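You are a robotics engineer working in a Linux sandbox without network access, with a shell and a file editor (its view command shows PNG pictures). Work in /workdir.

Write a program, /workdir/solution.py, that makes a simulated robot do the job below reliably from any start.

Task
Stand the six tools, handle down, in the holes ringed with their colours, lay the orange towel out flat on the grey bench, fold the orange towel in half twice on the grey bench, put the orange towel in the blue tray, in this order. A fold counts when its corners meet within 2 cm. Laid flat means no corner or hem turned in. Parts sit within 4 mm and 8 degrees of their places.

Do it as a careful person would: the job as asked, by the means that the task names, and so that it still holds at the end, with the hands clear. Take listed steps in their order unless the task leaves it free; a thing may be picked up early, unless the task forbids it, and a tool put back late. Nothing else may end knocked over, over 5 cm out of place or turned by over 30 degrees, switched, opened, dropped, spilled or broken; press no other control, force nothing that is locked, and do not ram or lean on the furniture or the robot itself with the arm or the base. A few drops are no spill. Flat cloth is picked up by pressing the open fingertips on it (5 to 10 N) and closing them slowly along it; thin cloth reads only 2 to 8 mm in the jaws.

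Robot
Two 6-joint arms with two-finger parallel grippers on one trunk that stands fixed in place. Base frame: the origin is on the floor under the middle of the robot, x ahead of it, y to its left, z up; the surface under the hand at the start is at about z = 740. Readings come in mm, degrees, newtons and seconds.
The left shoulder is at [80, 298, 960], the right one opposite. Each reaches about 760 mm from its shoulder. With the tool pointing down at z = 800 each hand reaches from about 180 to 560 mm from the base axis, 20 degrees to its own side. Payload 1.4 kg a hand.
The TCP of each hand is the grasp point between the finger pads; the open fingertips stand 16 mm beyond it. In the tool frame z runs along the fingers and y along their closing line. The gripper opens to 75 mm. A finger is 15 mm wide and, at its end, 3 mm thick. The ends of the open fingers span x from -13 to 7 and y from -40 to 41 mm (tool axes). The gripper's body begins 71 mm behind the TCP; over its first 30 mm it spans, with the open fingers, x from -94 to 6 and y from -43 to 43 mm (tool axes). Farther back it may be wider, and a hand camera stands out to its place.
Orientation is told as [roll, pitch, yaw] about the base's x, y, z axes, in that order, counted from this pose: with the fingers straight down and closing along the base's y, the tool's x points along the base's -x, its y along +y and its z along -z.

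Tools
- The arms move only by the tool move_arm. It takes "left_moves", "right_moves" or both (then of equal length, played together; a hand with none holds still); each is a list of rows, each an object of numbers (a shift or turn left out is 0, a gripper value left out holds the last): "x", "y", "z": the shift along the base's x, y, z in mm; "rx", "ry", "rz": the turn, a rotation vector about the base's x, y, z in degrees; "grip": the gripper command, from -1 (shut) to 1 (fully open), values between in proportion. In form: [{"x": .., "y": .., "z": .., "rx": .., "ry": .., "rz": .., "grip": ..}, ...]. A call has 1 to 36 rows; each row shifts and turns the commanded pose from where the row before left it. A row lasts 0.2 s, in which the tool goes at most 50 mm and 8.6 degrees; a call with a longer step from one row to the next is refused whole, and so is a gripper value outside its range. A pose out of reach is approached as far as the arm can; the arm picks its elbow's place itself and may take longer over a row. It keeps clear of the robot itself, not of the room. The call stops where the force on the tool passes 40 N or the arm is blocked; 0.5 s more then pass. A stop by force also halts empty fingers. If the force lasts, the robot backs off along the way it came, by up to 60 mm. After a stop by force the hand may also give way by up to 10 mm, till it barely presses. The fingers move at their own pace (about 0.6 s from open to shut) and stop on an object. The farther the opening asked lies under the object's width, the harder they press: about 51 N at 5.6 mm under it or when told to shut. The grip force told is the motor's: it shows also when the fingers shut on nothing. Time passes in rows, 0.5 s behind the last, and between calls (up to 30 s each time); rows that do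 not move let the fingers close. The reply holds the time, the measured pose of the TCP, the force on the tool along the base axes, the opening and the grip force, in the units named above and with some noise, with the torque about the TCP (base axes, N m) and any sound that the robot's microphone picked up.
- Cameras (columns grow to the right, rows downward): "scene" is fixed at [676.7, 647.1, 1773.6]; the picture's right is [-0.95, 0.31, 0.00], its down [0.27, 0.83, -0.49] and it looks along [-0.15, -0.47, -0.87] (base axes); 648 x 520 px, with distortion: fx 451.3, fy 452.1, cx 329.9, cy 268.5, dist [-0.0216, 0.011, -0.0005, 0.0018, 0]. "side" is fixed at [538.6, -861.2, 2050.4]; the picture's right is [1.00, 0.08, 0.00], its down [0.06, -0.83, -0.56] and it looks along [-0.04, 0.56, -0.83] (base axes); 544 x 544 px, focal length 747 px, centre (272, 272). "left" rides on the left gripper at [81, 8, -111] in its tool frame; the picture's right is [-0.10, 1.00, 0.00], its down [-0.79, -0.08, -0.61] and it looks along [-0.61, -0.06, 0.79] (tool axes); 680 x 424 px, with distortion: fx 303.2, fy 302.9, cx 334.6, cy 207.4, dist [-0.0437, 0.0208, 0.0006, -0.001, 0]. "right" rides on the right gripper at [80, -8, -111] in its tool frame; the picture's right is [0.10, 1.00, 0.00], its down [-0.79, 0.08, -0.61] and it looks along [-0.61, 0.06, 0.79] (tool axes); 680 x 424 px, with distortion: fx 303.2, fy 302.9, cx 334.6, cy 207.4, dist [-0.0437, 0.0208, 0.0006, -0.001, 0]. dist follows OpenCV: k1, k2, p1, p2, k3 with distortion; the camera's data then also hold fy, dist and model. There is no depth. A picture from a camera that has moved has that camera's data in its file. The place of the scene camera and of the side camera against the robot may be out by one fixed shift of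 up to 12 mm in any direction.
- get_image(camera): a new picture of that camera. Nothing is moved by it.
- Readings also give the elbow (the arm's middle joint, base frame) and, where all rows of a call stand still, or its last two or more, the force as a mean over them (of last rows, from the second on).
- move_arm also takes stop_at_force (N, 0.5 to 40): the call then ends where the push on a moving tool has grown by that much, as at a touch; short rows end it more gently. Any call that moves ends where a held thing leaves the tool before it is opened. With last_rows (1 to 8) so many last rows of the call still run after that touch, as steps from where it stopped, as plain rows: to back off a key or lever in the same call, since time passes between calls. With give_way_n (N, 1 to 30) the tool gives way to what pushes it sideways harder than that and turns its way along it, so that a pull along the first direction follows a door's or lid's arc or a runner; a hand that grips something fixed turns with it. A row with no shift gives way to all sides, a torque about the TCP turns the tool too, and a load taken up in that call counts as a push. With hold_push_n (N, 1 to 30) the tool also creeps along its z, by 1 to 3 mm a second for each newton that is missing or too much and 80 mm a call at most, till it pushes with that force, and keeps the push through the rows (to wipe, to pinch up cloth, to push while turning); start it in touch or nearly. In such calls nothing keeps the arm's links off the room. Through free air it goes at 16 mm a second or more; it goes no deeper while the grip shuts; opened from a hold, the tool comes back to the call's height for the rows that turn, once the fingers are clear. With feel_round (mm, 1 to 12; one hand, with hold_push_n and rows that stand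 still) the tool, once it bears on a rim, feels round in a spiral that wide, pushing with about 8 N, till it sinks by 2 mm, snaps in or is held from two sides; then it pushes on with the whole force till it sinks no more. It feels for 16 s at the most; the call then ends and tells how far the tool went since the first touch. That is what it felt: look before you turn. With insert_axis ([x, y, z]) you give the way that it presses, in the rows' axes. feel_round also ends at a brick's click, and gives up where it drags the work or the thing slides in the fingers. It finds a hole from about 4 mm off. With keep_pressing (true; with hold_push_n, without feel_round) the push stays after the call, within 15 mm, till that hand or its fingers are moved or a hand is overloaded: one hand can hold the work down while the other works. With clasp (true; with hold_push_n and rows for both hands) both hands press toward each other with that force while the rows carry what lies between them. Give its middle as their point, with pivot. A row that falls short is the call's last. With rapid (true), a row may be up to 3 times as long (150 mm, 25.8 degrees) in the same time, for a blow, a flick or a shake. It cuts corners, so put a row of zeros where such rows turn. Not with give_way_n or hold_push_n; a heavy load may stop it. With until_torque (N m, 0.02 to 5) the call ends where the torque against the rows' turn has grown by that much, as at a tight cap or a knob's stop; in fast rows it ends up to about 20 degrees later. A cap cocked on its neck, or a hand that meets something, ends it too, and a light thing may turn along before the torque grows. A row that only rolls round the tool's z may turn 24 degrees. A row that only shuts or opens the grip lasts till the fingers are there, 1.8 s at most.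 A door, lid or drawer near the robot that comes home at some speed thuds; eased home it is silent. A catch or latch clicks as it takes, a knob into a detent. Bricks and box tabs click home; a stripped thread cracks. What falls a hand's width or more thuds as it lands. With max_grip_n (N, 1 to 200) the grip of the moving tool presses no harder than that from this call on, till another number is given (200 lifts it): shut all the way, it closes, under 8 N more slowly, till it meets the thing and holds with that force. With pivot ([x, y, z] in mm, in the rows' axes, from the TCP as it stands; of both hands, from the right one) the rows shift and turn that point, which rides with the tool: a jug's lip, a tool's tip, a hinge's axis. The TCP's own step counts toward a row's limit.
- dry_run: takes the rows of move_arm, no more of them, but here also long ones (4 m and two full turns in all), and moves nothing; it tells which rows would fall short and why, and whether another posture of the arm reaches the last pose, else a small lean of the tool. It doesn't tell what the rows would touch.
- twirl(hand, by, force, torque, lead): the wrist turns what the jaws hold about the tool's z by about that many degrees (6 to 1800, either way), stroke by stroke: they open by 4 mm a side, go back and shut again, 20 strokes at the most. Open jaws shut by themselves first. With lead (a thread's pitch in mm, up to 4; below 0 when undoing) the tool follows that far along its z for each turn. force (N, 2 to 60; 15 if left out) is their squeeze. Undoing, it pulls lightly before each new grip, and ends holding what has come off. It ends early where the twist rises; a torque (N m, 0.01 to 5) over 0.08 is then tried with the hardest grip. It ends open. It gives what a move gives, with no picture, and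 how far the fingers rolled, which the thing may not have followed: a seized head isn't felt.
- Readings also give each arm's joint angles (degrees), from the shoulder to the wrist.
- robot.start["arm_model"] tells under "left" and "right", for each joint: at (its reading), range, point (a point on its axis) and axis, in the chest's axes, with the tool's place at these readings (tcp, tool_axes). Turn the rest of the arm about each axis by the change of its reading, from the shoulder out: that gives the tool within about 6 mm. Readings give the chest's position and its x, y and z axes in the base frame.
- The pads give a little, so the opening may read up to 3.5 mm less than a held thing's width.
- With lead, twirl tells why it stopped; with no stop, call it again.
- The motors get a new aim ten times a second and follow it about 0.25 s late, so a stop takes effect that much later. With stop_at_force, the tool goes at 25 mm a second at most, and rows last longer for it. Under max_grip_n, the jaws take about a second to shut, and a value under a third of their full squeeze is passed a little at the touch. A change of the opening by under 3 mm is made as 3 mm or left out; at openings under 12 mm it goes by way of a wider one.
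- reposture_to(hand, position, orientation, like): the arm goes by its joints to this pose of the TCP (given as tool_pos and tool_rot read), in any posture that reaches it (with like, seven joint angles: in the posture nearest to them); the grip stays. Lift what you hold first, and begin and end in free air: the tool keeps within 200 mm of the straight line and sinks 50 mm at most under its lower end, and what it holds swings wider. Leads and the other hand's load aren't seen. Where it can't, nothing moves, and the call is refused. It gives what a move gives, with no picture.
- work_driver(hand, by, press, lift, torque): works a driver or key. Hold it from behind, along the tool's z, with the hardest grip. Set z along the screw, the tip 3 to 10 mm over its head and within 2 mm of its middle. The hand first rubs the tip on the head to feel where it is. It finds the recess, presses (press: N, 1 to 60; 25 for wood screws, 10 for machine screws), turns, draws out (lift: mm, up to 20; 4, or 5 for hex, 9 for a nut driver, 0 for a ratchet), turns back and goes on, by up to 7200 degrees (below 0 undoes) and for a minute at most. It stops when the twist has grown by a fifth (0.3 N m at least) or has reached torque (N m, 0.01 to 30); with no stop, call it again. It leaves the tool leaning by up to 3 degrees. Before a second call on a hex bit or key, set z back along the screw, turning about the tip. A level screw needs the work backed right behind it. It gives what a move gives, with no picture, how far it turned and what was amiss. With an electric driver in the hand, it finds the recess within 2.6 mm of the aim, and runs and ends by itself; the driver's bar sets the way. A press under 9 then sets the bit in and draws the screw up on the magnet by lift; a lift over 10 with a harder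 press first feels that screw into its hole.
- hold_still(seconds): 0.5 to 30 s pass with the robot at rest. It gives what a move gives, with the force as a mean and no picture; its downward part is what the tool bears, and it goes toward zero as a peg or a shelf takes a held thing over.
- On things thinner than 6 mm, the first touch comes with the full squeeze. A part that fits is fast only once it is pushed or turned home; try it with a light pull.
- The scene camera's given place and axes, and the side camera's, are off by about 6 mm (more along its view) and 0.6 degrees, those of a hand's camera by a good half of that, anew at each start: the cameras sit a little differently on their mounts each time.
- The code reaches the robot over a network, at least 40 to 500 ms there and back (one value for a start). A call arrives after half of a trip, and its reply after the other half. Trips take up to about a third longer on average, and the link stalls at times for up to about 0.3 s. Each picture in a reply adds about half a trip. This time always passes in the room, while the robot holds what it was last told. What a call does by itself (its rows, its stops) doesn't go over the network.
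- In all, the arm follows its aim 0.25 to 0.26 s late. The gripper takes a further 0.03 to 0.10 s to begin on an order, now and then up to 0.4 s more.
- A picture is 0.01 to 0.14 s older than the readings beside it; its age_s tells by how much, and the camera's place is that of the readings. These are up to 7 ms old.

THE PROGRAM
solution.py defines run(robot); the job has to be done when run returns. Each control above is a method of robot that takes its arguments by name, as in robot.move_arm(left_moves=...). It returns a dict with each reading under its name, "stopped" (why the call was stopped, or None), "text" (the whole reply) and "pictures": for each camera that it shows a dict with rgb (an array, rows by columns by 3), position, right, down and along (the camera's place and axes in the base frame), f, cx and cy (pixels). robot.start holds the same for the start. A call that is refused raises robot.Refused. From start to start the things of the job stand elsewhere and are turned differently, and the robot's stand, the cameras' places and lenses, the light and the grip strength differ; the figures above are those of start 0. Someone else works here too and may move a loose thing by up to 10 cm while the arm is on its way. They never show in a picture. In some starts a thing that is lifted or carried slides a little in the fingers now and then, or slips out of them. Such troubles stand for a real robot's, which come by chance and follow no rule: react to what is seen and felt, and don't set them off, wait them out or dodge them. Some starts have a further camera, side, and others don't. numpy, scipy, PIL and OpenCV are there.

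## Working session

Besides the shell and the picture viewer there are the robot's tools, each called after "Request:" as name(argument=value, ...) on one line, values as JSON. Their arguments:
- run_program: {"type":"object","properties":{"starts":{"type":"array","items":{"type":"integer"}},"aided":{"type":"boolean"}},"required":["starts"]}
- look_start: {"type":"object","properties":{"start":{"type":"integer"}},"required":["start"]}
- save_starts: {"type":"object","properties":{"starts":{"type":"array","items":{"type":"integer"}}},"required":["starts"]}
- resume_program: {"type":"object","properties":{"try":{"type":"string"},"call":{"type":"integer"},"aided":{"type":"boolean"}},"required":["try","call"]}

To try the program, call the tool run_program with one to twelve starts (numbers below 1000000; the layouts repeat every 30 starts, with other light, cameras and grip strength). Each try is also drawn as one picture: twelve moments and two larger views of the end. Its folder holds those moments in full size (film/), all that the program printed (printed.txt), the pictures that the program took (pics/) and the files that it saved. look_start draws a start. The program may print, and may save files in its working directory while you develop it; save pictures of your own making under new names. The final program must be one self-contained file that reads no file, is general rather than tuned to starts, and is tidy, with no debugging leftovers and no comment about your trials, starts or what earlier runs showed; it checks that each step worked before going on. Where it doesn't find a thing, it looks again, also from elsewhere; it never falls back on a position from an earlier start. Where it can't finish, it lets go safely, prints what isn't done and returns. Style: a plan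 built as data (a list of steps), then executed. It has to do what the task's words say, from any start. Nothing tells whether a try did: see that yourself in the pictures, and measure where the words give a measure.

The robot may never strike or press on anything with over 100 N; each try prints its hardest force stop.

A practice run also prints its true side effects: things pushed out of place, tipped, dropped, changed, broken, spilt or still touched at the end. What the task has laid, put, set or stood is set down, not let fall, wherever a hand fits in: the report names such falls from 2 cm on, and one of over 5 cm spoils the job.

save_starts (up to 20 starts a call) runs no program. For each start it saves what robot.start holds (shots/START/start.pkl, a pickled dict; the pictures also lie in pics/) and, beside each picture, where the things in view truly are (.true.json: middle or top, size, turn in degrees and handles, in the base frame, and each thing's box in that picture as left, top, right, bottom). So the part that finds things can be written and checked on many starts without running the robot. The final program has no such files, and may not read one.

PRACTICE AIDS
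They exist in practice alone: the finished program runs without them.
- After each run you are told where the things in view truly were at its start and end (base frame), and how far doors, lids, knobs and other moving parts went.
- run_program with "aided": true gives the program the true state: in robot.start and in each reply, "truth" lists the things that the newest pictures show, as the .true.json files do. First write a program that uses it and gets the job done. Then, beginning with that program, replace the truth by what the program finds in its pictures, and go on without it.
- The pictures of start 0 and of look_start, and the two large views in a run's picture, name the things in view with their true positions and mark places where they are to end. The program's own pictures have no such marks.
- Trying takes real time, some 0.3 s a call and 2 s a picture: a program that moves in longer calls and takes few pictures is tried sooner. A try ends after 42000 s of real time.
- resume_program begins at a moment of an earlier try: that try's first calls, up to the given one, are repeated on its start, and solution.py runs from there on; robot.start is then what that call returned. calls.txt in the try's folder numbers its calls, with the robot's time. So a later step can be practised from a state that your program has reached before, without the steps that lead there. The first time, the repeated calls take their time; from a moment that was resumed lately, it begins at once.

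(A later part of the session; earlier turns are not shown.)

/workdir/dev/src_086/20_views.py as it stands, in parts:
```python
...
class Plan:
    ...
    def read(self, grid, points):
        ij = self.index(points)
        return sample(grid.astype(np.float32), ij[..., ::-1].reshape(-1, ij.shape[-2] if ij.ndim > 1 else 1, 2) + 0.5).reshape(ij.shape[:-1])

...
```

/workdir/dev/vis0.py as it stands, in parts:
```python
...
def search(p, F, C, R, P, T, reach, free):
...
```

View /workdir/dev/m.png

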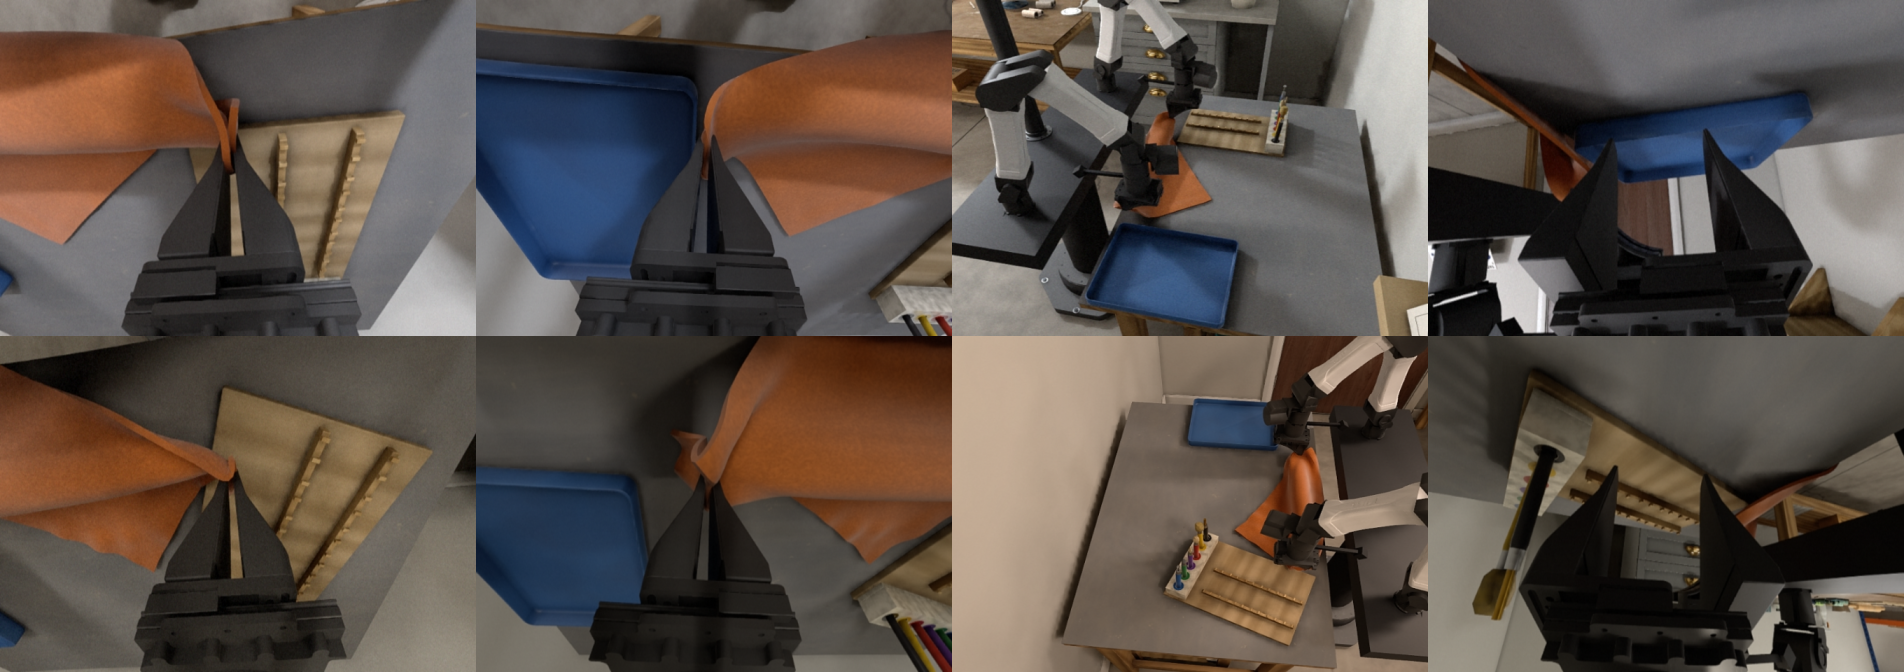

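```bash
cd /workdir; cat dev/v.py | head -50; python3 dev/v.py 086 210 220 228 | cut -c1-900
```

```text
import sys,re,glob,numpy as np
run=sys.argv[1]
dirs=sorted(glob.glob(f'/workdir/runs/{run}_start*'),key=lambda d:int(d.split('start')[-1]))
if len(sys.argv)>2: dirs=[f'/workdir/runs/{run}_start{s}' for s in sys.argv[2:]]
num=lambda s:[float(x) for x in re.findall(r'-?\d+\.?\d*',s)]
for d in dirs:
    out=[]; last=None; wp=np.zeros(2)
    for l in open(d+'/log.txt'):
        m=re.match(r'\s*([\d.]+) #(\d+)\s+(\S+)(.*)',l)
        if not m: continue
        t,n,key,rest=m.groups(); head,_,c=rest.partition('|'); c=num(c); C=np.array(c[:12]).reshape(4,3) if len(c)>=12 else None; v=num(head)
        if key=='workplace': wp=np.array(v[:2])
        if key=='tip':
            p=np.array(num(head.split('seen')[1])); dist=np.linalg.norm(C[:,:2]-p[:2],axis=1) if C is not None else np.zeros(1)
            last='%s%d:%d/f%.2f'%(head.split()[0][0].upper(),dist.argmin(),dist.min(),p[4])
        if key=='shut': out.append((last or 'pinch')+'/w'+','.join('%.1f'%w for w in v[6::7])); last=None
        if key=='trail': out.append('trail%d'%v[-1])
        if key=='stretch': out.append('S%d>%d'%(v[0],v[1]))
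        if key=='flaps': out.append('flaps')
        if key in('AWAY','TOWARD') and C is not None:
            o=C[np.argsort(C[:,0])]; o=o[:2] if key=='AWAY' else o[2:]; o=o[np.argsort(-o[:,1])]
            out.append('%s%d(%d,%d w%d z%d %d%%)'%(key[0],v[0],*(o[:,0]-wp[0]),np.linalg.norm(o[0,:2]-o[1,:2]),o[:,2].max()-740,100*c[12]))
        if key=='SIDE': out.append('Y'+re.sub(r'[ .]+',' ',head.strip()))
        if key=='UNFLAT': out.append('|'+str(re.search(r'open (\S+)',l) and re.search(r'open (\S+)',l)[1]))
        if key=='TROUBLE': out.append('!'+head.strip()[:45]+'!\n   ')
        if key=='REPLY': out.append('REPLY'+head[:70])
        if key=='wall': out.append('tray')
        if key in('NOT','DONE'): out.append('<%s #%s t%d %s>\n   '%(key,n,float(t),re.search(r'open (\S+) top (\S+)',l) and '%s %s %s'%re.search(r'open (\S+) top (\S+) pairs (.*?\])',l).groups()))
    print(d.split('start')[-1]+':',' '.join(out).replace('!\n    <','! <').rstrip())
210: tray |0.28 R2:4/f0.18/w2.9 trail386 L0:5/f0.16/w3.1 S470>464 flaps R1:101/f0.80/w4.2 A2(225,214 w319 z6 36%) |0.37 L0:68/f0.21/w4.4 trail341 R2:2/f0.14/w3.9 S380>378 S470>457 flaps L3:9/f0.20/w4.2 A2(65,56 w296 z9 74%) |0.75 L0:1/f0.06/w3.4 R1:4/f0.10/w3.9 T3(424,386 w297 z5 95%) |0.97 |0.99 <DONE #379 t684 1.0 754.0 [293. 502. 409. 409. 505. 294.]>
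    pinch/w4.2,6.5 <DONE #407 t737 0.53 758.0 [292. 303.   7.  12. 285. 296.]>
    <DONE #422 t768 0.51 757.0 [291. 302.   6.  12. 285. 296.]>
    pinch/w11.4,8.6 <DONE #450 t817 0.27 775.0 [ 8. 11.  8. 18. 13.  6.]>
    pinch/w11.7 <NOT #476 t874 0.26 781.0 [10.  7.  7. 17. 13. 10.]>
    |0.26 pinch/w7.0 trail175 L3:161/f0.09/w6.5 S285>269 S380>291 trail225 !the right hand cannot get at the towel!
    |0.25 R1:150/f0.14/w6.5 trail195 L1:15/f0.17/w4.4 S285>282 S380>313 trail305 R3:4/f0.10/w3.9 S380>380 S470>462 !the towel is not in view!
    |0.36 R3:2/f0.14/w3.9 trail299 L1:8/f0.19/w2.6 S380>379 S470>469 flaps R0:43/f0.20/w6.2 A2(85,123 w276 z27 65%) |0.65 L2:3/f0.04/w3.1 !the right hand cannot get at the towel!
    |0.63 L2:0/f0.07/w3.6 !the right hand cannot get at the towel!
    |0.64 R2:1/f0.09/w3.9 trail335 L0:7/f0.09/w4.2 S380>382 S470>463 flaps R1:37/f0.19/w4.4 A2(81,46 w292 z12 72%) |0.71 L3:1/f0.11/w6.2 R2:5/f0.06/w2.9 REPLY {'stopped': 'stopped in row 21 (right hand): the held thing left the  !the towel is not in the right hand!
    |0.3 R0:8/f0.06/w3.1 trail360 L2:5/f0.08/w4.4 S470>463 flaps L1:78/f0.27/w4.2 A2(88,94 w296 z6 68%) |0.69 L2:4/f0.01/w3.9 R3:3/f0.12/w5.2 T3(396,411 w291 z14 94%) |0.96 <DONE #867 t1716 0.99 759.0 [291. 505. 407. 401. 489. 288.]>
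    pinch/w3.6,4.7 <NOT #896 t1771 0.5 763.0 [296. 301.  17.  11. 280. 285.]>
    |0.5 pinch/w6.8 trail270 L1:6/f0.16/w3.9 S380>376 S470>437 flaps L2:9/f0.07/w4.7 A2(101,130 w287 z3 64%) |0.65 L1:4/f0.11/w3.9 R0:1/f0.09/w4.4 T3(408,404 w293 z17 94%) |0.99 <DONE #998 t1981 1.0 757.0 [292. 500. 395. 409. 495. 294.]>
    pinch/w4.4,4.2 <NOT #1027 t2035 0.52 766.0 [293. 286.  45.  52. 307. 293.]>
    |0.52 pinch/w6.5 trail202 L2:79/f0.08/w3.1 S285>276 S380>314 trail220 R1:114/f0.21/w6.8 S285>240 trail189 L2:7/f0.29/w7.8 S285>280 S380>333 trail287 R0:2/f0.16/w1.8 REPLY {'stopped': 'stopped in row 3 (right hand): the held thing left the t !missed!
    R0:3/f0.22/w6.8 S380>363 S470>416 flaps R3:12/f0.80/w6.5 A2(330,282 w94 z67 28%) |0.33 L2:5/f0.09/w3.1 trail387 R0:5/f0.07/w4.7 S470>456 flaps !the right hand cannot get at the towel!
    |0.35 R0:2/f0.19/w3.4 trail334 L2:10/f0.07/w3.1 S380>374 S470>458 flaps R3:18/f0.28/w4.4 A2(110,66 w272 z17 70%) |0.7 L1:3/f0.11/w3.9 R0:5/f0.06/w3.1 T3(415,387 w296 z4 93%) |0.97 |1.0 <DONE #1320 t2653 1.0 754.0 [293. 514. 416. 406. 498. 298.]>
    pinch/w3.9,4.7 <DONE #1348 t2707 0.52 766.0 [281. 279.  19.  26. 300. 298.]>
    <DONE #1364 t2740 0.51 765.0 [285. 282.  16.  25. 300. 297.]>
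    pinch/w12.5,5.7 <DONE #1393 t2789 0.28 784.0 [14. 10. 25. 20. 39. 26.]>
    pinch/w9.1 <DONE #1419 t2846 0.26 789.0 [ 7. 10. 41. 17. 48. 32.]>
    tray
220: tray |0.3 R2:13/f0.10/w3.1 trail349 L0:81/f0.31/w6.4 S380>372 S470>436 flaps R3:61/f0.80/w4.9 A2(338,261 w357 z5 42%) |0.45 pinch/w7.2 trail280 L1:16/f0.17/w3.2 S380>370 S470>449 flaps R0:10/f0.10/w3.6 A2(42,72 w294 z11 75%) |0.76 L2:9/f0.07/w3.8 R3:13/f0.06/w3.8 T3(413,397 w292 z12 97%) <DONE #386 t706 1.0 754.0 [292. 492. 405. 403. 503. 289.]>
    pinch/w7.0,5.0 <NOT #415 t763 0.53 761.0 [293. 310.  34.  17. 265. 282.]>
    |0.53 pinch/w7.9 trail151 L1:117/f0.13/w4.2 S285>263 trail203 R0:101/f0.11/w4.1 S285>241 trail145 L1:80/f0.10/w4.2 S285>252 trail217 R3:79/f0.13/w3.8 S285>270 S380>300 !the towel does not hang out!
    |0.23 pinch/w8.2 trail209 L2:16/f0.09/w3.1 S285>274 S380>325 trail358 R0:29/f0.20/w7.4 S380>373 S470>461 flaps L1:17/f0.10/w4.3 A2(48,72 w296 z9 71%) |0.72 L2:9/f0.05/w3.8 R3:13/f0.04/w4.1 T3(419,401 w296 z15 96%) |0.99 <DONE #647 t1275 0.99 756.0 [292. 487. 402. 403. 506. 290.]>
    pinch/w4.4,4.1 <NOT #677 t1332 0.51 761.0 [297. 314.  34.  17. 268. 285.]>
    |0.51 pinch/w6.8 trail268 L1:24/f0.05/w4.0 S380>365 S470>419 flaps L2:9/f0.80/w4.7 A2(73,103 w290 z14 67%) |0.67 L1:8/f0.01/w4.0 R0:14/f0.06/w4.2 T3(402,313 w201 z3 78%) |0.83 L1:7/f0.15/w4.0 R0:35/f0.80/w6.5 A2(78,80 w298 z9 75%) |0.75 L2:9/f0.09/w3.6 R3:14/f0.15/w3.8 T3(402,403 w295 z16 97%) <DONE #825 t1660 1.0 756.0 [295. 509. 409. 399. 489. 290.]>
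    pinch/w6.4,4.8 <NOT #855 t1717 0.52 762.0 [296. 310.  22.  14. 273. 287.]>
    |0.52 pinch/w6.6 trail239 L1:91/f0.04/w3.4 S285>275 S380>340 trail226 R2:82/f0.07/w4.6 S285>269 S380>305 trail205 L1:122/f0.16/w4.2 S285>268 S380>297 trail228 R3:70/f0.29/w4.0 S285>276 S380>321 !the towel does not hang out!
    |0.24 R0:112/f0.06/w6.2 trail233 L3:83/f0.08/w5.0 S285>277 S380>311 trail247 R2:10/f0.10/w0.2 !missed!
    R2:8/f0.11/w4.6 S285>260 trail301 L0:11/f0.13/w4.1 S380>369 S470>454 flaps R1:10/f0.10/w4.0 A2(47,53 w287 z22 77%) |0.77 L3:12/f0.26/w3.8 R2:15/f0.09/w4.0 T3(373,304 w204 z3 77%) |0.79 pinch/w6.0 trail218 L3:68/f0.20/w4.6 S285>280 S380>338 trail255 R1:7/f0.04/w3.8 S380>370 S470>434 flaps L0:10/f0.09/w4.3 A2(43,72 w292 z18 72%) |0.73 L3:10/f0.13/w4.4 R2:12/f0.11/w4.3 T3(385,355 w295 z3 89%) |0.92 <DONE #1217 t2532 1.0 756.0 [294. 495. 404. 403. 499. 286.]>
    pinch/w3.8,4.2 <DONE #1245 t2587 0.53 762.0 [294. 276.  15.  18. 307. 289.]>
    <DONE #1261 t2620 0.52 759.0 [294. 278.  15.  16. 307. 291.]>
    pinch/w9.4,6.1 <DONE #1288 t2668 0.27 783.0 [11. 21. 16. 17. 15.  6.]>
    pinch/w11.0 <DONE #1313 t2725 0.26 788.0 [16. 26. 22. 19. 13.  6.]>
    tray
228: tray |0.3 R2:21/f0.09/w4.0 trail400 L0:10/f0.13/w3.8 S470>461 flaps L3:3/f0.18/w4.9 A2(83,53 w295 z9 75%) |0.75 L0:8/f0.07/w3.6 R1:9/f0.11/w4.0 T3(385,383 w294 z8 89%) |0.92 <DONE #343 t630 0.98 753.0 [286. 487. 394. 405. 499. 292.]>
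    pinch/w4.3,6.5 <NOT #373 t691 0.52 763.0 [289. 309.  15.  23. 274. 295.]>
    |0.52 pinch/w6.7 trail263 L3:91/f0.34/w6.1 S380>368 S470>404 flaps L0:6/f0.21/w4.0 A2(54,109 w290 z3 64%) |0.68 L3:5/f0.06/w4.1 R2:10/f0.17/w4.0 T3(404,425 w299 z5 96%) |0.97 <DONE #476 t910 1.0 750.0 [298. 507. 413. 414. 509. 290.]>
    pinch/w5.9,4.0 <NOT #505 t970 0.52 762.0 [296. 277.   9.  21. 304. 286.]>
    |0.52 pinch/w7.9 trail164 L0:160/f0.12/w4.0 S285>278 S380>310 trail204 R1:119/f0.06/w4.0 S285>276 S380>303 trail196 L3:135/f0.19/w4.0 S285>256 trail201 R2:48/f0.38/w4.5 S285>276 S380>313 !the towel does not hang out!
    |0.26 pinch/w7.4 trail217 L3:15/f0.17/w3.1 S380>334 trail313 R1:15/f0.10/w4.5 S380>374 S470>461 flaps R2:58/f0.26/w4.1 A2(98,132 w278 z36 60%) |0.61 R0:10/f0.03/w3.2 trail358 L2:29/f0.21/w1.6 !missed!
    L2:28/f0.21/w3.4 REPLY {'stopped': 'stopped in row 4 (left hand): the held thing left the to !missed!
    !the towel is not in the left hand!
    |0.34 R3:19/f0.11/w6.1 trail279 L1:10/f0.11/w4.7 S380>373 S470>461 flaps L2:4/f0.20/w4.1 A2(58,47 w296 z3 76%) |0.75 L1:7/f0.13/w3.8 R0:9/f0.04/w3.4 T3(398,422 w294 z13 96%) |0.98 |1.0 <DONE #842 t1742 1.0 753.0 [293. 506. 410. 410. 504. 294.]>
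    pinch/w4.0,4.7 <NOT #872 t1803 0.52 766.0 [281. 278.  18.  20. 298. 294.]>
    |0.52 pinch/w4.1 trail310 L2:11/f0.10/w4.7 S380>373 S470>451 flaps R3:13/f0.09/w4.0 A2(53,54 w294 z3 78%) |0.78 L1:6/f0.09/w3.8 R0:9/f0.08/w4.3 T3(381,405 w293 z3 92%) |0.94 <DONE #975 t2022 0.99 753.0 [289. 504. 405. 402. 492. 294.]>
    pinch/w3.8,4.0 <NOT #1005 t2083 0.52 768.0 [283. 277.  17.  22. 300. 293.]>
    |0.52 pinch/w4.0 trail285 L2:10/f0.11/w4.0 S380>371 S470>455 flaps R3:13/f0.09/w4.1 A2(48,67 w294 z3 76%) REPLY {'right hand out of reach, approached as far as the arm can': 'row 12 |0.76 L1:6/f0.09/w4.0 R0:8/f0.07/w3.1 T3(409,434 w297 z3 99%) |1.0 <DONE #1110 t2305 1.0 753.0 [291. 508. 415. 398. 495. 296.]>
    pinch/w4.3,5.0 <DONE #1140 t2366 0.52 766.0 [286. 276.  21.  18. 306. 296.]>
    <DONE #1155 t2400 0.52 766.0 [290. 281.  18.  18. 307. 297.]>
    pinch/w8.3,7.6 <DONE #1185 t2457 0.27 789.0 [ 6. 16. 20. 10. 14. 14.]>
    pinch/w12.1 <DONE #1212 t2520 0.27 784.0 [ 8. 23. 17. 15.  9.  8.]>
    tray
```

```bash
cd /workdir; cat > dev/q3.py <<'E'
import re,glob,numpy as np
num=lambda s:[float(x) for x in re.findall(r'-?\d+\.?\d*',s)]
rows=[]
for d in sorted(glob.glob('/workdir/runs/08[3-6]_start*')):
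    L=open(d+'/log.txt').read().split('\n'); st=None
    for i,l in enumerate(L):
        if 'UNFLAT' in l:
            m=re.search(r'open (\S+) top (\S+) pairs \[(.*?)\]',l)
            st=(float(m[1]),float(m[2]),sorted(num(m[3]))) if m else None; low=None
        if st and ' tip ' in l: st=None
        if st and '  low ' in l: low=num(l.split('low')[1])
        if st and '  shut ' in l:
            v=num(l.split('shut')[1].split('|')[0])
            tr=next((num(x.split('trail')[1].split('|')[0])[-1] for x in L[i:i+16] if '  trail ' in x),0)
            rows.append((st[0],st[1]-740,st[2][0],st[2][1],low[2],low[5],v[2],v[5],v[6],tr,int(d[-3:]),float(l.split()[0]))); st=None
rows.sort(key=lambda r:(r[0]>0.4,r[8]))
print('open top g0 g1 lowz lowF shutz shutF w trail')
for r in rows:
    if r[3]<60: print(' '.join('%6.2f'%x if k==0 else '%6.1f'%x for k,x in enumerate(r)))
E
python3 dev/q3.py
```

```text
open top g0 g1 lowz lowF shutz shutF w trail
  0.28   41.0   10.0   11.0   10.7    4.3    9.3    5.8    4.6  247.1  138.0  806.9
  0.27   47.0    2.0    4.0    9.2    4.9    8.9    5.8    5.6  258.1  189.0  868.8
  0.27   36.0    3.0   11.0    4.7    2.4    3.3    3.0    6.3  225.6  165.0  615.5
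  0.25   41.0    2.0   12.0    8.8    3.2    7.0    5.0    6.5   76.5  150.0  649.9
  0.25   40.0    4.0    8.0   12.0    1.9    7.2    3.8    7.0  200.6  186.0  890.0
  0.26   41.0    7.0    7.0   10.2    4.7    8.7    5.9    7.0  175.6  210.0  899.3
  0.27   37.0    3.0   16.0    7.3    4.7    6.9    5.4    7.0  265.9  213.0 1095.6
  0.27   33.0    5.0    7.0    8.4    3.9    7.6    5.1    7.3  160.5  123.0  701.8
  0.23   73.0   33.0   57.0    8.4    6.3    8.7    4.1    8.2  210.0  220.0 1019.7
  0.26   44.0    8.0    9.0    6.8    5.3    7.3    4.3    9.0  181.3  213.0 2344.8
  0.24   44.0    5.0   12.0   15.8    8.0   14.3    7.8   10.6  182.8  167.0  512.7
  0.26   43.0    4.0    6.0    7.7    6.0    8.9    5.1   11.5   56.2  156.0  623.4
  0.18   86.0   29.0   51.0   13.8    5.9    9.8    6.3   12.2   54.1  157.0  722.6
  0.19   98.0   24.0   56.0   17.9    6.4   15.8    7.5   14.2  115.5  121.0  917.5
  0.53   24.0   21.0   23.0    3.6    2.5    2.2    4.5    4.0  285.7  223.0 1134.2
  0.52   28.0   17.0   22.0    4.6    2.4    4.0    3.1    4.0  285.2  228.0 2109.8
  0.52   26.0   18.0   20.0    5.2    2.7    4.5    3.6    4.1  310.5  228.0 1826.6
  0.52   19.0    7.0    9.0    4.0    2.3    2.6    3.1    4.5  284.2  128.0  674.1
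  0.52   24.0   18.0   20.0    2.5    2.3    1.5    3.3    5.5  340.1  213.0 1395.0
  0.52   19.0   13.0   19.0    7.9    1.3    1.8    2.1    6.1  308.2  218.0 1229.3
  0.53   23.0    5.0   11.0    4.8    1.4    3.6    4.4    6.4  271.5  125.0  752.6
  0.52   23.0   12.0   21.0    2.8    3.3    2.5    3.9    6.4  219.3  216.0 1319.6
  0.52   26.0   45.0   52.0    4.8    2.2    4.2    4.0    6.5  202.1  210.0 2057.5
  0.51   22.0   13.0   20.0    3.2    2.8    2.6    3.4    6.5  269.9  223.0  658.6
  0.52   22.0   14.0   22.0    5.3    2.2    2.9    6.4    6.6  239.8  220.0 1742.0
  0.51   24.0    3.0   22.0    3.2    2.2    2.7    4.2    6.7  236.3  223.0 1919.6
  0.52   23.0   15.0   23.0    4.8    2.6    4.2    3.8    6.7  263.0  228.0  713.3
  0.50   23.0   11.0   17.0    5.1    1.9    3.6    3.3    6.8  270.8  210.0 1790.9
  0.51   21.0   17.0   34.0    5.8    2.3    5.2    3.5    6.8  268.0  220.0 1355.8
  0.51   20.0    6.0   22.0    4.3    1.6    2.6    3.8    7.2  158.8  216.0  597.7
  0.52   22.0   16.0   22.0    2.9    3.2    2.5    2.6    7.2  193.1  216.0 1674.1
  0.51   24.0    4.0   21.0    5.1    2.9    3.9    2.0    7.4  157.7  218.0  758.6
  0.53   21.0   17.0   34.0    6.6    0.8    4.5    4.8    7.9  151.8  220.0  786.4
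  0.52   21.0   13.0   22.0    2.9    3.4    2.7    4.0    7.9  141.2  223.0 1394.0
  0.52   22.0    9.0   21.0    5.8    1.5    3.9    3.0    7.9  164.2  228.0  992.6
  0.51   21.0   12.0   22.0    2.5    3.4    2.0    3.0    8.2  164.4  213.0 1688.6
```

```bash
cd /workdir; cat dev/s2.py | head -60; python3 dev/s2.py 086 | cut -c1-200
```

```text
import sys,re,glob,numpy as np,json
np.set_printoptions(precision=0,suppress=True,linewidth=200)
num=lambda s:np.array([float(x) for x in re.findall(r'-?\d+\.?\d*',s)])
I=lambda a:str(np.round(a).astype(int).tolist()).replace(' ','')
for which in (1,2):
  print('FOLD',which)
  for run in sys.argv[1:]:
   for d in sorted(glob.glob(f'/workdir/runs/{run}_start*'),key=lambda d:int(d.split('start')[-1])):
    step=None; var=''
    for l in open(d+'/log.txt'):
        m=re.match(r'\s*([\d.]+) #(\d+)\s+(\S+)(.*)',l)
        if not m: continue
        t,n,key,rest=m.groups()
        if key=='STEP': step=1 if rest.endswith('in half') else 2 if rest.endswith('again') else None; got={}
        if key=='FOLDVAR': var=rest
        if step!=which: continue
        if key in('held','down'): h,c=rest.split('|'); got[key]=num(h),np.array(json.loads(c))
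        if key in('DONE','NOT') and 'down' in got:
            C=np.array(json.loads(rest.split('| ')[-1])); h=got['held'][0]; v,D=got['down']
            tl=np.append(v[0:2]+v[2:4],0); tr=np.append(v[6:8]+v[8:10],0)
            s='%s %s %s held L%s %.1f R%s %.1f miss L%s R%s gap %d>%d'%(d.split('/')[-1].replace('_start',':'),var,key[0],I(h[:2]),h[3],I(h[4:6]),h[7],I(v[2:4]),I(v[8:10]),v[12],v[13])
            if which==1: s+=' | down A%s B%s | end A%s B%s'%(I(D[1]-[*D[0,:2],740]),I(D[3]-[*D[2,:2],740]),I(C[1]-[*C[0,:2],740]),I(C[3]-[*C[2,:2],740]))
            else: s+=' | down B2%s B1%s | end A2%s B2%s B1%s'%(I(D[3]-[*D[0,:2],740]),I(D[2]-[*D[0,:2],740]),I(C[1,:2]-C[0,:2]),I(C[3]-[*C[0,:2],740]),I(C[2]-[*C[0,:2],740]))
            print(s)
FOLD 1
086:210  D held L[19,-26] 4.2 R[23,19] 6.5 miss L[-1,0] R[0,0] gap 241>253 | down A[-38,6,19] B[-41,19,44] | end A[2,7,12] B[-4,11,9]
086:210  N held L[22,-20] 3.6 R[21,22] 4.7 miss L[0,-2] R[2,2] gap 242>255 | down A[-36,-4,40] B[-40,18,27] | end A[10,5,8] B[6,16,23]
086:210  N held L[23,-18] 4.4 R[22,21] 4.2 miss L[0,-1] R[-2,1] gap 249>261 | down A[-39,11,19] B[-43,12,21] | end A[-51,10,13] B[-44,10,17]
086:210  D held L[20,-28] 3.9 R[19,24] 4.7 miss L[0,-1] R[0,1] gap 232>246 | down A[-45,5,21] B[-44,24,36] | end A[-26,3,26] B[-2,19,9]
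086:212  D held L[21,-23] 4.0 R[16,20] 5.0 miss L[0,-4] R[1,2] gap 239>257 | down A[-47,-5,34] B[-44,24,23] | end A[9,-10,8] B[-2,17,23]
086:213  D held L[23,-25] 7.4 R[20,25] 8.6 miss L[1,-3] R[1,2] gap 230>251 | down A[-39,4,45] B[-43,23,27] | end A[15,3,3] B[7,16,23]
086:213  N held L[25,-21] 4.7 R[18,23] 6.2 miss L[1,-1] R[0,1] gap 243>256 | down A[-44,13,17] B[-38,28,33] | end A[-16,12,24] B[1,18,10]
086:213  N held L[23,-20] 6.2 R[19,22] 5.1 miss L[0,-2] R[0,1] gap 248>255 | down A[-36,13,21] B[-45,25,44] | end A[0,12,13] B[14,17,7]
086:213  D held L[23,-29] 4.7 R[22,25] 4.3 miss L[2,-2] R[1,1] gap 225>245 | down A[-21,-2,40] B[-39,17,32] | end A[9,1,8] B[-1,10,25]
086:213  D held L[25,-23] 4.3 R[24,21] 4.3 miss L[1,-2] R[0,1] gap 242>255 | down A[-42,8,21] B[-38,26,43] | end A[-2,9,10] B[4,13,8]
086:215  N held L[23,-26] 4.2 R[25,23] 4.2 miss L[0,-2] R[-1,2] gap 232>252 | down A[-41,8,17] B[-41,24,43] | end A[-16,7,26] B[7,14,8]
086:215  D held L[26,-22] 7.5 R[26,25] 6.2 miss L[0,-2] R[1,2] gap 236>256 | down A[-40,11,19] B[-43,18,25] | end A[-4,13,15] B[-5,20,23]
086:216  N held L[20,-25] 6.0 R[23,26] 3.6 miss L[-1,0] R[-1,0] gap 234>245 | down A[-35,5,36] B[-47,41,46] | end A[-2,6,17] B[4,22,8]
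086:216  N held L[23,-20] 4.0 R[25,20] 4.0 miss L[2,-2] R[0,1] gap 242>257 | down A[-40,11,18] B[-45,28,51] | end A[-2,12,11] B[11,18,4]
086:216  N held L[23,-26] 5.2 R[24,21] 4.0 miss L[1,-2] R[2,3] gap 233>248 | down A[-45,8,20] B[-38,19,22] | end A[-10,12,14] B[7,21,22]
086:216  D held L[18,-24] 4.0 R[22,22] 4.0 miss L[0,0] R[2,2] gap 236>251 | down A[-35,5,23] B[-43,25,47] | end A[3,6,11] B[3,13,9]
086:217  D held L[21,-23] 6.4 R[25,25] 4.2 miss L[1,-2] R[-2,-1] gap 237>250 | down A[-41,6,23] B[-47,25,35] | end A[0,11,13] B[-6,17,11]
086:218  N held L[21,-23] 4.5 R[18,23] 4.2 miss L[0,-3] R[-1,2] gap 241>254 | down A[-40,2,20] B[-48,8,44] | end A[-4,1,24] B[14,16,8]
086:218  D held L[21,-25] 3.8 R[18,20] 3.8 miss L[2,-4] R[0,2] gap 235>252 | down A[-45,3,31] B[-45,16,34] | end A[-10,10,18] B[-11,17,10]
086:220  N held L[23,-23] 7.0 R[19,26] 5.0 miss L[1,0] R[1,-1] gap 231>242 | down A[-38,8,44] B[-39,29,22] | end A[1,17,6] B[23,25,19]
086:220  N held L[28,-25] 4.4 R[23,24] 4.1 miss L[1,-2] R[3,3] gap 234>245 | down A[-35,11,45] B[-43,33,28] | end A[-1,17,6] B[20,27,17]
086:220  N held L[25,-20] 6.4 R[22,22] 4.8 miss L[1,-2] R[1,2] gap 240>252 | down A[-27,15,27] B[-46,25,22] | end A[1,14,15] B[3,22,22]
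086:220  D held L[24,-20] 3.8 R[20,23] 4.2 miss L[-1,-1] R[2,0] gap 233>247 | down A[-37,10,37] B[-39,20,24] | end A[-6,14,5] B[0,18,22]
086:223  N held L[23,-24] 4.5 R[20,23] 4.1 miss L[1,-3] R[0,0] gap 232>251 | down A[-40,5,33] B[-44,27,51] | end A[-4,12,8] B[8,18,7]
086:223  N held L[23,-22] 6.8 R[22,25] 4.0 miss L[1,-1] R[1,1] gap 234>253 | down A[-42,5,41] B[-43,21,20] | end A[-16,14,6] B[-5,22,24]
086:223  N held L[22,-21] 4.3 R[22,26] 5.0 miss L[1,-2] R[0,1] gap 236>251 | down A[-37,-1,39] B[-47,26,36] | end A[-1,13,6] B[10,20,4]
086:223  N held L[24,-20] 4.1 R[21,22] 3.1 miss L[0,-1] R[0,1] gap 240>256 | down A[-35,4,33] B[-36,43,45] | end A[0,3,8] B[5,21,8]
086:223  D held L[26,-21] 5.0 R[20,23] 9.0 miss L[0,-2] R[0,2] gap 241>254 | down A[-35,3,30] B[-43,23,33] | end A[2,4,8] B[-2,13,9]
086:226  N held L[25,-25] 4.6 R[25,23] 3.5 miss L[0,-2] R[1,2] gap 237>249 | down A[-48,-5,42] B[-51,18,44] | end A[-8,-20,42] B[-97,16,21]
086:228  N held L[24,-19] 4.3 R[20,22] 6.5 miss L[2,-3] R[1,1] gap 242>253 | down A[-40,15,20] B[-47,28,45] | end A[-3,15,12] B[11,20,4]
086:228  N held L[24,-22] 5.9 R[20,21] 4.0 miss L[0,-2] R[0,0] gap 244>254 | down A[-35,8,26] B[-45,17,19] | end A[-2,9,19] B[10,18,18]
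086:228  N held L[23,-26] 4.0 R[14,22] 4.7 miss L[1,0] R[0,-1] gap 240>247 | down A[-44,5,24] B[-37,15,35] | end A[-19,5,26] B[-6,17,13]
086:228  N held L[24,-27] 3.8 R[15,21] 4.0 miss L[2,-2] R[1,0] gap 232>247 | down A[-43,12,22] B[-42,18,23] | end A[-20,9,28] B[-2,17,19]
086:228  D held L[23,-23] 4.3 R[18,23] 5.0 miss L[1,-2] R[1,2] gap 241>252 | down A[-39,14,17] B[-30,35,36] | end A[-13,12,24] B[-4,21,9]
FOLD 2
086:210  D held L[41,-24] 11.4 R[42,21] 8.6 miss L[-1,1] R[0,2] gap 153>161 | down B2[-39,8,57] B1[-49,0,28] | end A2[7,-3] B2[13,3,21] B1[-4,-4,23]
086:210  D held L[42,-31] 12.5 R[38,22] 5.7 miss L[-1,-2] R[0,2] gap 148>156 | down B2[-37,15,42] B1[-40,7,33] | end A2[5,19] B2[-5,9,30] B1[-26,-5,18]
086:212  D held L[45,-28] 7.6 R[38,22] 6.8 miss L[0,0] R[-1,0] gap 153>139 | down B2[-45,7,60] B1[-55,7,30] | end A2[-7,-12] B2[-5,-2,14] B1[-21,-2,32]
086:213  N held L[44,-24] 10.9 R[40,23] 8.2 miss L[1,-2] R[0,2] gap 132>140 | down B2[-36,-14,65] B1[-53,-6,32] | end A2[6,-15] B2[7,-18,8] B1[-12,-14,29]
086:213  N held L[42,-27] 7.4 R[43,24] 11.7 miss L[0,-2] R[1,1] gap 146>144 | down B2[-41,26,61] B1[-52,11,31] | end A2[0,-9] B2[8,2,18] B1[-17,8,32]
086:213  D held L[45,-24] 11.3 R[43,25] 12.5 miss L[1,-2] R[0,1] gap 141>149 | down B2[-44,4,37] B1[-51,4,30] | end A2[8,3] B2[5,-2,23] B1[-11,-1,22]
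086:215  D held L[46,-28] 12.8 R[46,22] 8.2 miss L[1,-1] R[0,1] gap 145>153 | down B2[-24,8,53] B1[-36,10,28] | end A2[13,2] B2[13,6,14] B1[4,4,26]
086:216  D held L[43,-27] 11.8 R[40,25] 8.0 miss L[-1,-1] R[2,2] gap 143>151 | down B2[-30,6,64] B1[-40,7,31] | end A2[7,-3] B2[21,-1,21] B1[-2,0,33]
086:217  D held L[41,-24] 12.0 R[42,24] 7.8 miss L[0,-1] R[1,1] gap 146>154 | down B2[-24,10,53] B1[-35,8,25] | end A2[11,-1] B2[12,6,20] B1[8,2,26]
086:220  D held L[49,-25] 9.4 R[41,26] 6.1 miss L[1,-1] R[0,2] gap 145>148 | down B2[-16,20,55] B1[-25,22,31] | end A2[16,3] B2[20,7,10] B1[3,11,32]
086:223  D held L[46,-27] 8.5 R[42,28] 8.1 miss L[0,-2] R[1,1] gap 143>151 | down B2[-31,23,60] B1[-41,15,30] | end A2[4,-3] B2[12,12,21] B1[-7,7,30]
086:228  D held L[42,-26] 8.3 R[42,24] 7.6 miss L[6,-2] R[0,1] gap 133>141 | down B2[-26,7,49] B1[-34,11,29] | end A2[10,3] B2[16,1,20] B1[1,14,36]
```

```bash
cd /workdir; cat > dev/q4.py <<'E'
import re,glob,numpy as np,json
num=lambda s:[float(x) for x in re.findall(r'-?\d+\.?\d*',s)]
n=0
for d in sorted(glob.glob('/workdir/runs/086_start*')):
    L=open(d+'/log.txt').read().split('\n'); wp=None
    for i,l in enumerate(L):
        if ' workplace ' in l: wp=num(l.split('workplace')[1])[:2]
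        if '  flaps ' in l:
            C=np.array(json.loads(l.split('| ')[1].rsplit(' ',1)[0])); low=C[np.argsort(C[:,2])[:2]]; low=low[np.argsort(-low[:,0])]
            tips=eval(re.search(r'(\[\(.*\)\])',l)[1]); best=min(tips,key=lambda t:400*t[1]-t[0][0])
            res=''
            for x in L[i+1:i+30]:
                if 'TROUBLE' in x: res+=' !'+x.split('TROUBLE')[1][:40]
                if ' tip ' in x:
                    p=np.array(num(x.split('seen')[1].split('|')[0])); Cc=np.array(json.loads(x.split('| ')[1].rsplit(' ',1)[0])); res+=' tip d%d f%.2f'%(np.linalg.norm(Cc[:,:2]-p[:2],axis=1).min(),p[4])
                if 'AWAY' in x: res+=' A'+x.split()[-1]
                if 'UNFLAT' in x: break
            print(d[-3:],l.split()[0],l.split()[3][0],'wp',int(wp[0]),'low',(low-[wp[0],0,740]).astype(int).tolist(),'best',best,res)
E
python3 dev/q4.py; awk '$1>1290 && $1<1345' runs/086_start210/log.txt | cut -c1-230
```

```text
210 418.2 r wp 272 low [[118, -76, 3], [84, 87, 3]] best ([430, 26], 0.19)  tip d101 f0.80 A0.36
210 535.1 l wp 272 low [[225, -90, 3], [120, 94, 3]] best ([496, -92], 0.12)  tip d9 f0.20 A0.74
210 1207.9 r wp 272 low [[165, 36, 3], [147, -129, 3]] best ([494, 30], 0.19)  tip d43 f0.20 A0.65
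210 1408.8 r wp 272 low [[154, -122, 3], [109, 98, 7]] best ([424, 84], 0.11)  tip d37 f0.19 A0.72
210 1587.7 l wp 272 low [[130, 50, 3], [121, -59, 3]] best ([440, -122], 0.24)  tip d78 f0.27 A0.68
210 1847.8 l wp 272 low [[201, -96, 3], [133, 58, 3]] best ([470, -100], 0.1)  tip d9 f0.07 A0.64
210 2281.3 r wp 272 low [[143, 16, 32], [91, -65, 3]] best ([422, 14], 0.21)  tip d12 f0.80 A0.29
210 2400.9 r wp 272 low [[135, 35, 3], [100, -77, 3]] best ([422, 142], 0.08)  tip d99 f0.80 ! the right hand cannot get at the towel 
210 2505.2 r wp 272 low [[175, 52, 3], [138, -100, 3]] best ([476, 50], 0.15)  tip d18 f0.28 A0.7
212 782.6 r wp 245 low [[91, -31, 11], [77, -57, 3]] best ([406, 16], 0.17)  tip d88 f0.37 A0.52
213 530.8 r wp 245 low [[133, 51, 3], [127, -149, 8]] best ([414, 30], 0.8)  tip d62 f0.29 A0.65
213 763.3 r wp 245 low [[248, 81, 3], [19, -160, 3]] best ([470, 68], 0.12)  tip d11 f0.06 A0.77
213 1156.6 r wp 245 low [[202, 69, 3], [168, -39, 11]] best ([434, 66], 0.02)  tip d12 f0.08 A0.65
213 1456.9 l wp 245 low [[210, -91, 16], [158, 61, 3]] best ([438, -72], 0.14)  tip d25 f0.80 A0.71
213 2032.8 r wp 245 low [[234, 81, 3], [158, -78, 5]] best ([476, 80], 0.02)  tip d11 f0.14 A0.73
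213 2519.7 r wp 245 low [[238, 111, 5], [122, -282, 11]] best ([470, 110], 0.04)  tip d11 f0.16 A0.8
215 494.5 l wp 245 low [[168, 83, 3], [138, -59, 3]] best ([434, -86], 0.14)  tip d45 f0.28 A0.64
215 1135.2 l wp 245 low [[235, -68, 8], [100, 87, 5]] best ([486, -78], 0.08)  tip d17 f0.17 A0.77
215 1660.2 l wp 245 low [[195, -51, 14], [159, 53, 10]] best ([448, -64], 0.02)  tip d19 f0.14 A0.8
216 405.2 l wp 272 low [[187, -23, 3], [76, 91, 3]] best ([462, -22], 0.1)  tip d0 f0.11 A0.75
216 792.9 l wp 272 low [[98, 78, 3], [70, -48, 3]] best ([390, -88], 0.37)  tip d59 f0.36 ! the towel is not in the right hand | [[
216 1000.1 r wp 272 low [[190, 59, 3], [86, -84, 3]] best ([456, 52], 0.16)  tip d3 f0.06 A0.72
216 1472.8 l wp 272 low [[217, -89, 3], [64, 90, 3]] best ([490, -88], 0.06)  tip d1 f0.16 A0.73
216 2020.9 l wp 272 low [[183, -94, 3], [106, 23, 3]] best ([458, -94], 0.11)  tip d4 f0.09 A0.67
217 458.4 l wp 250 low [[225, -81, 3], [162, 103, 3]] best ([464, -70], 0.23)  tip d4 f0.12 A0.77
218 407.3 r wp 245 low [[147, -55, 3], [77, 87, 3]] best ([400, 12], 0.11)  tip d51 f0.30 A0.4
218 535.9 r wp 245 low [[133, -144, 12], [78, 39, 3]] best ([370, 40], 0.8)  tip d58 f0.80 tip d73 f0.17 A0.65
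218 914.6 r wp 245 low [[185, 54, 3], [149, -55, 17]] best ([420, 54], 0.08)  tip d5 f0.03 A0.71
218 1284.4 r wp 245 low [[212, 64, 10], [-54, -120, -75]] best ([452, 68], 0.03)  ! the towel is not in view | [[125,331,52
220 459.4 r wp 252 low [[214, -61, 7], [26, 161, 3]] best ([424, 22], 0.11)  tip d61 f0.80 A0.42
220 588.1 r wp 252 low [[191, 56, 3], [159, -104, 3]] best ([444, 58], 0.07)  tip d10 f0.10 A0.75
220 1130.1 l wp 252 low [[200, -102, 13], [17, 112, 4]] best ([466, -100], 0.15)  tip d17 f0.10 A0.71
220 1414.9 l wp 252 low [[194, -71, 3], [97, 38, 3]] best ([448, -68], 0.05)  tip d9 f0.80 A0.67
220 2156.6 r wp 252 low [[235, 74, 3], [57, -17, 2]] best ([494, 74], 0.03)  tip d10 f0.10 A0.77
220 2398.4 l wp 252 low [[173, -17, 3], [148, 66, 10]] best ([428, -12], 0.03)  tip d10 f0.09 A0.72
223 469.6 l wp 245 low [[242, -79, 9], [132, 120, 3]] best ([492, -90], 0.27)  tip d11 f0.23 A0.76
223 717.1 l wp 245 low [[212, -102, 3], [163, 41, 4]] best ([452, -104], 0.07)  tip d9 f0.13 A0.67
223 923.0 r wp 245 low [[160, 79, 3], [113, -140, 3]] best ([422, 62], 0.07)  tip d12 f0.19 A0.68
223 1195.8 l wp 245 low [[214, -93, 3], [144, 15, 3]] best ([452, -92], 0.13)  tip d9 f0.13 A0.7
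223 1601.9 r wp 245 low [[191, 66, 6], [182, -9, 5]] best ([430, 72], 0.01)  tip d7 f0.11 A0.35
223 1725.3 l wp 245 low [[220, -93, 3], [149, 61, 3]] best ([458, -92], 0.09)  tip d10 f0.11 A0.77
223 1981.1 l wp 245 low [[185, -73, 3], [53, 56, 3]] best ([422, -72], 0.04)  tip d9 f0.11 A0.71
226 408.5 l wp 272 low [[98, -82, 3], [97, 42, 3]] best ([424, -134], 0.07)  tip d48 f0.80 tip d65 f0.80 tip d64 f0.23 A0.58
226 752.5 l wp 272 low [[174, -52, 3], [66, 25, 3]] best ([422, -56], 0.15)  tip d2 f0.09 A0.65
226 1183.1 l wp 272 low [[206, -101, 3], [82, 74, 2]] best ([430, -130], 0.15)  ! the towel is not in view | [[361,113,77
226 1288.5 l wp 272 low [[227, 74, 3], [105, -113, 3]] best ([418, -22], 0.06)  tip d66 f0.80 tip d33 f0.80 A0.45
226 1812.1 r wp 272 low [[169, 142, 3], [79, -178, 3]] best ([432, 84], 0.08)  ! the right hand cannot get at the towel 
226 2100.6 l wp 272 low [[209, -86, 3], [63, 96, 3]] best ([414, -136], 0.06)  ! the towel is not in view | [[276,-83,64
228 492.5 l wp 249 low [[219, -96, 15], [102, 71, 3]] best ([470, -84], 0.05)  tip d3 f0.18 A0.75
228 772.4 l wp 249 low [[193, -134, 3], [37, 55, 7]] best ([444, -128], 0.05)  tip d6 f0.21 A0.64
228 1351.4 r wp 249 low [[119, 30, 3], [67, -98, 3]] best ([430, 22], 0.14)  tip d58 f0.26 A0.6
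228 1578.8 l wp 249 low [[226, -106, 4], [-8, -11, 3]] best ([442, -116], 0.08)  tip d4 f0.20 A0.76
228 1883.5 r wp 249 low [[201, 35, 3], [176, -101, 17]] best ([438, 42], 0.07)  tip d13 f0.09 A0.78
228 2169.4 r wp 249 low [[186, 10, 3], [152, -89, 3]] best ([426, 16], 0.05)  tip d13 f0.09 A0.76
1294.2 #669    tray rs [ 509.6 -386.1] 0.08 [144. 288. 232.  64.] 0.9
1294.2 #669 workplace [272. -51.] 126.04 -142.87 moved [   0.4 -117.4   -2. ] ([511.0, -383.0, 755.0], -90.0)
1294.2 #669   slab [[345, -16], [388, -341], [665, -314], [654, 12]] [278. 327. 310. 327.] 0.79 lack [ 5.3 42.2 53.8  1. ] creased 11312.0 | [[600,-200,753],[592,53,773],[350,-14,746],[386,-275,791]] 0.63
1294.2 #669 UNFLAT open 0.63 top 792.0 pairs [253. 312. 227. 251. 387. 263.] by height [[0, 0, 746], [250, -186, 753], [242, 67, 773], [36, -261, 791]] tray ([511.0, -383.0, 755.0], -90.0)
1294.2 #669   slab [[345, -16], [388, -341], [665, -314], [654, 12]] [278. 327. 310. 327.] 0.79 lack [ 5.3 42.2 53.8  1. ] creased 11312.0 | [[600,-200,753],[592,53,773],[350,-14,746],[386,-275,791]] 0.63
1294.2 #669   hem [352. -16. 740.] [ 422. -294.  740.] 286.68 [33.4 61.4] 0.1 0.31 inf 80040.0
1294.2 #669   hem [352. -16. 740.] [ 390. -274.  740.] 260.78 [39.2 37.4] 0.1 0.26 inf 80040.0
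1294.2 #669   hem [352. -16. 740.] [ 432. -324.  740.] 318.22 [33.  72.2] 0.1 0.8 0.0 80040.0
1294.2 #669   hem [356. -20. 740.] [ 422. -294.  740.] 281.84 [34.6 60.8] 0.8 0.31 inf 80040.0
1294.2 #669   hem [356. -20. 740.] [ 390. -274.  740.] 256.27 [40.5 36.7] 0.8 0.26 inf 80040.0
1294.2 #669   hem [356. -20. 740.] [ 432. -324.  740.] 313.36 [34.1 71.7] 0.8 0.8 0.0 80040.0
1294.2 #669    travel 70 0 64.8 82.8
1301.6 #671   tip left [352. -16. 740.] -42.43 0.1 seen [350. -14. 740.] -39.15 0.07 | [[600,-200,753],[592,53,773],[350,-14,746],[386,-275,791]] 0.63
1307.4 #675   low [ 3.7 -3.4  8.6] [-1.5  1.1  1.6]
1310.8 #676   shut [ 0.4 -0.5  4.1] [-3.5  2.3  5.2] 3.6 | [[586,-191,754],[578,62,771],[374,-26,757],[373,-272,781]] 0.63
1310.8 #676    carry {'l': '50/0/25/82'}
1312.2 #677    travel 70 0 26.02 44.02
1318.3 #679   tip right [ 432. -324.  740.] 32.37 0.8 seen [ 386. -278.  740.] 26.54 0.8 | [[586,-191,754],[578,62,771],[381,-31,798],[373,-272,781]] 0.62
1318.3 #679 TROUBLE the right hand cannot get at the towel | [[586,-191,754],[578,62,771],[381,-31,798],[373,-272,781]] 0.62 
1318.3 #679    travel 70 0 25.31 43.31
1321.7 #680    carry {'l': '51/0/11/126 51/0/23/67'}
1325.5 #682    carry {'l': '51/7/19/151'}
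1327.3 #683    travel 70 0 115.4 133.4
1333.5 #688    tray rs [ 509.6 -386.7] 0.73 [160. 272. 248.  88.] 0.92
1333.5 #688 workplace [272. -51.] 126.04 -142.87 moved [   0.3 -118.    -1.8] ([511.0, -383.0, 755.0], -90.0)
1333.5 #688   slab [[329, -2], [380, -335], [642, -315], [643, 17]] [263. 337. 316. 333.] 0.8 lack [ 5.2 50.9 57.5  0.3] creased 10828.0 | [[586,-191,754],[578,62,771],[337,0,743],[373,-272,781]] 0.64
1333.5 #688 UNFLAT open 0.64 top 785.0 pairs [253. 314. 228. 249. 392. 274.] by height [[0, 0, 743], [249, -191, 754], [241, 62, 771], [36, -272, 781]] tray ([511.0, -383.0, 755.0], -90.0)
1333.5 #688   slab [[329, -2], [380, -335], [642, -315], [643, 17]] [263. 337. 316. 333.] 0.8 lack [ 5.2 50.9 57.5  0.3] creased 10828.0 | [[586,-191,754],[578,62,771],[337,0,743],[373,-272,781]] 0.64
1333.5 #688   hem [334.  -2. 740.] [ 422. -296.  740.] 306.89 [33.1 28.5] 0.01 0.26 inf 81016.0
1333.5 #688   hem [334.  -2. 740.] [ 374. -272.  740.] 272.95 [41.3 42.8] 0.01 0.14 inf 81016.0
1333.5 #688   hem [334.  -2. 740.] [ 386. -272.  740.] 274.96 [38.9 29.8] 0.01 0.8 inf 81016.0
1333.5 #688   hem [342.  -6. 740.] [ 422. -296.  740.] 300.83 [31.1 27.3] 0.8 0.26 inf 81016.0
1333.5 #688   hem [342.  -6. 740.] [ 374. -272.  740.] 267.92 [39.6 41.2] 0.8 0.14 inf 81016.0
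1333.5 #688   hem [342.  -6. 740.] [ 386. -272.  740.] 269.61 [37.1 28.3] 0.8 0.8 inf 81016.0
1333.5 #688    travel 70 0 -2.04 6.59
1341.0 #690   tip right [334.  -2. 740.] -40.23 0.01 seen [338.   0. 740.] -40.01 0.09 | [[586,-191,754],[578,62,771],[337,0,743],[373,-272,781]] 0.64
```

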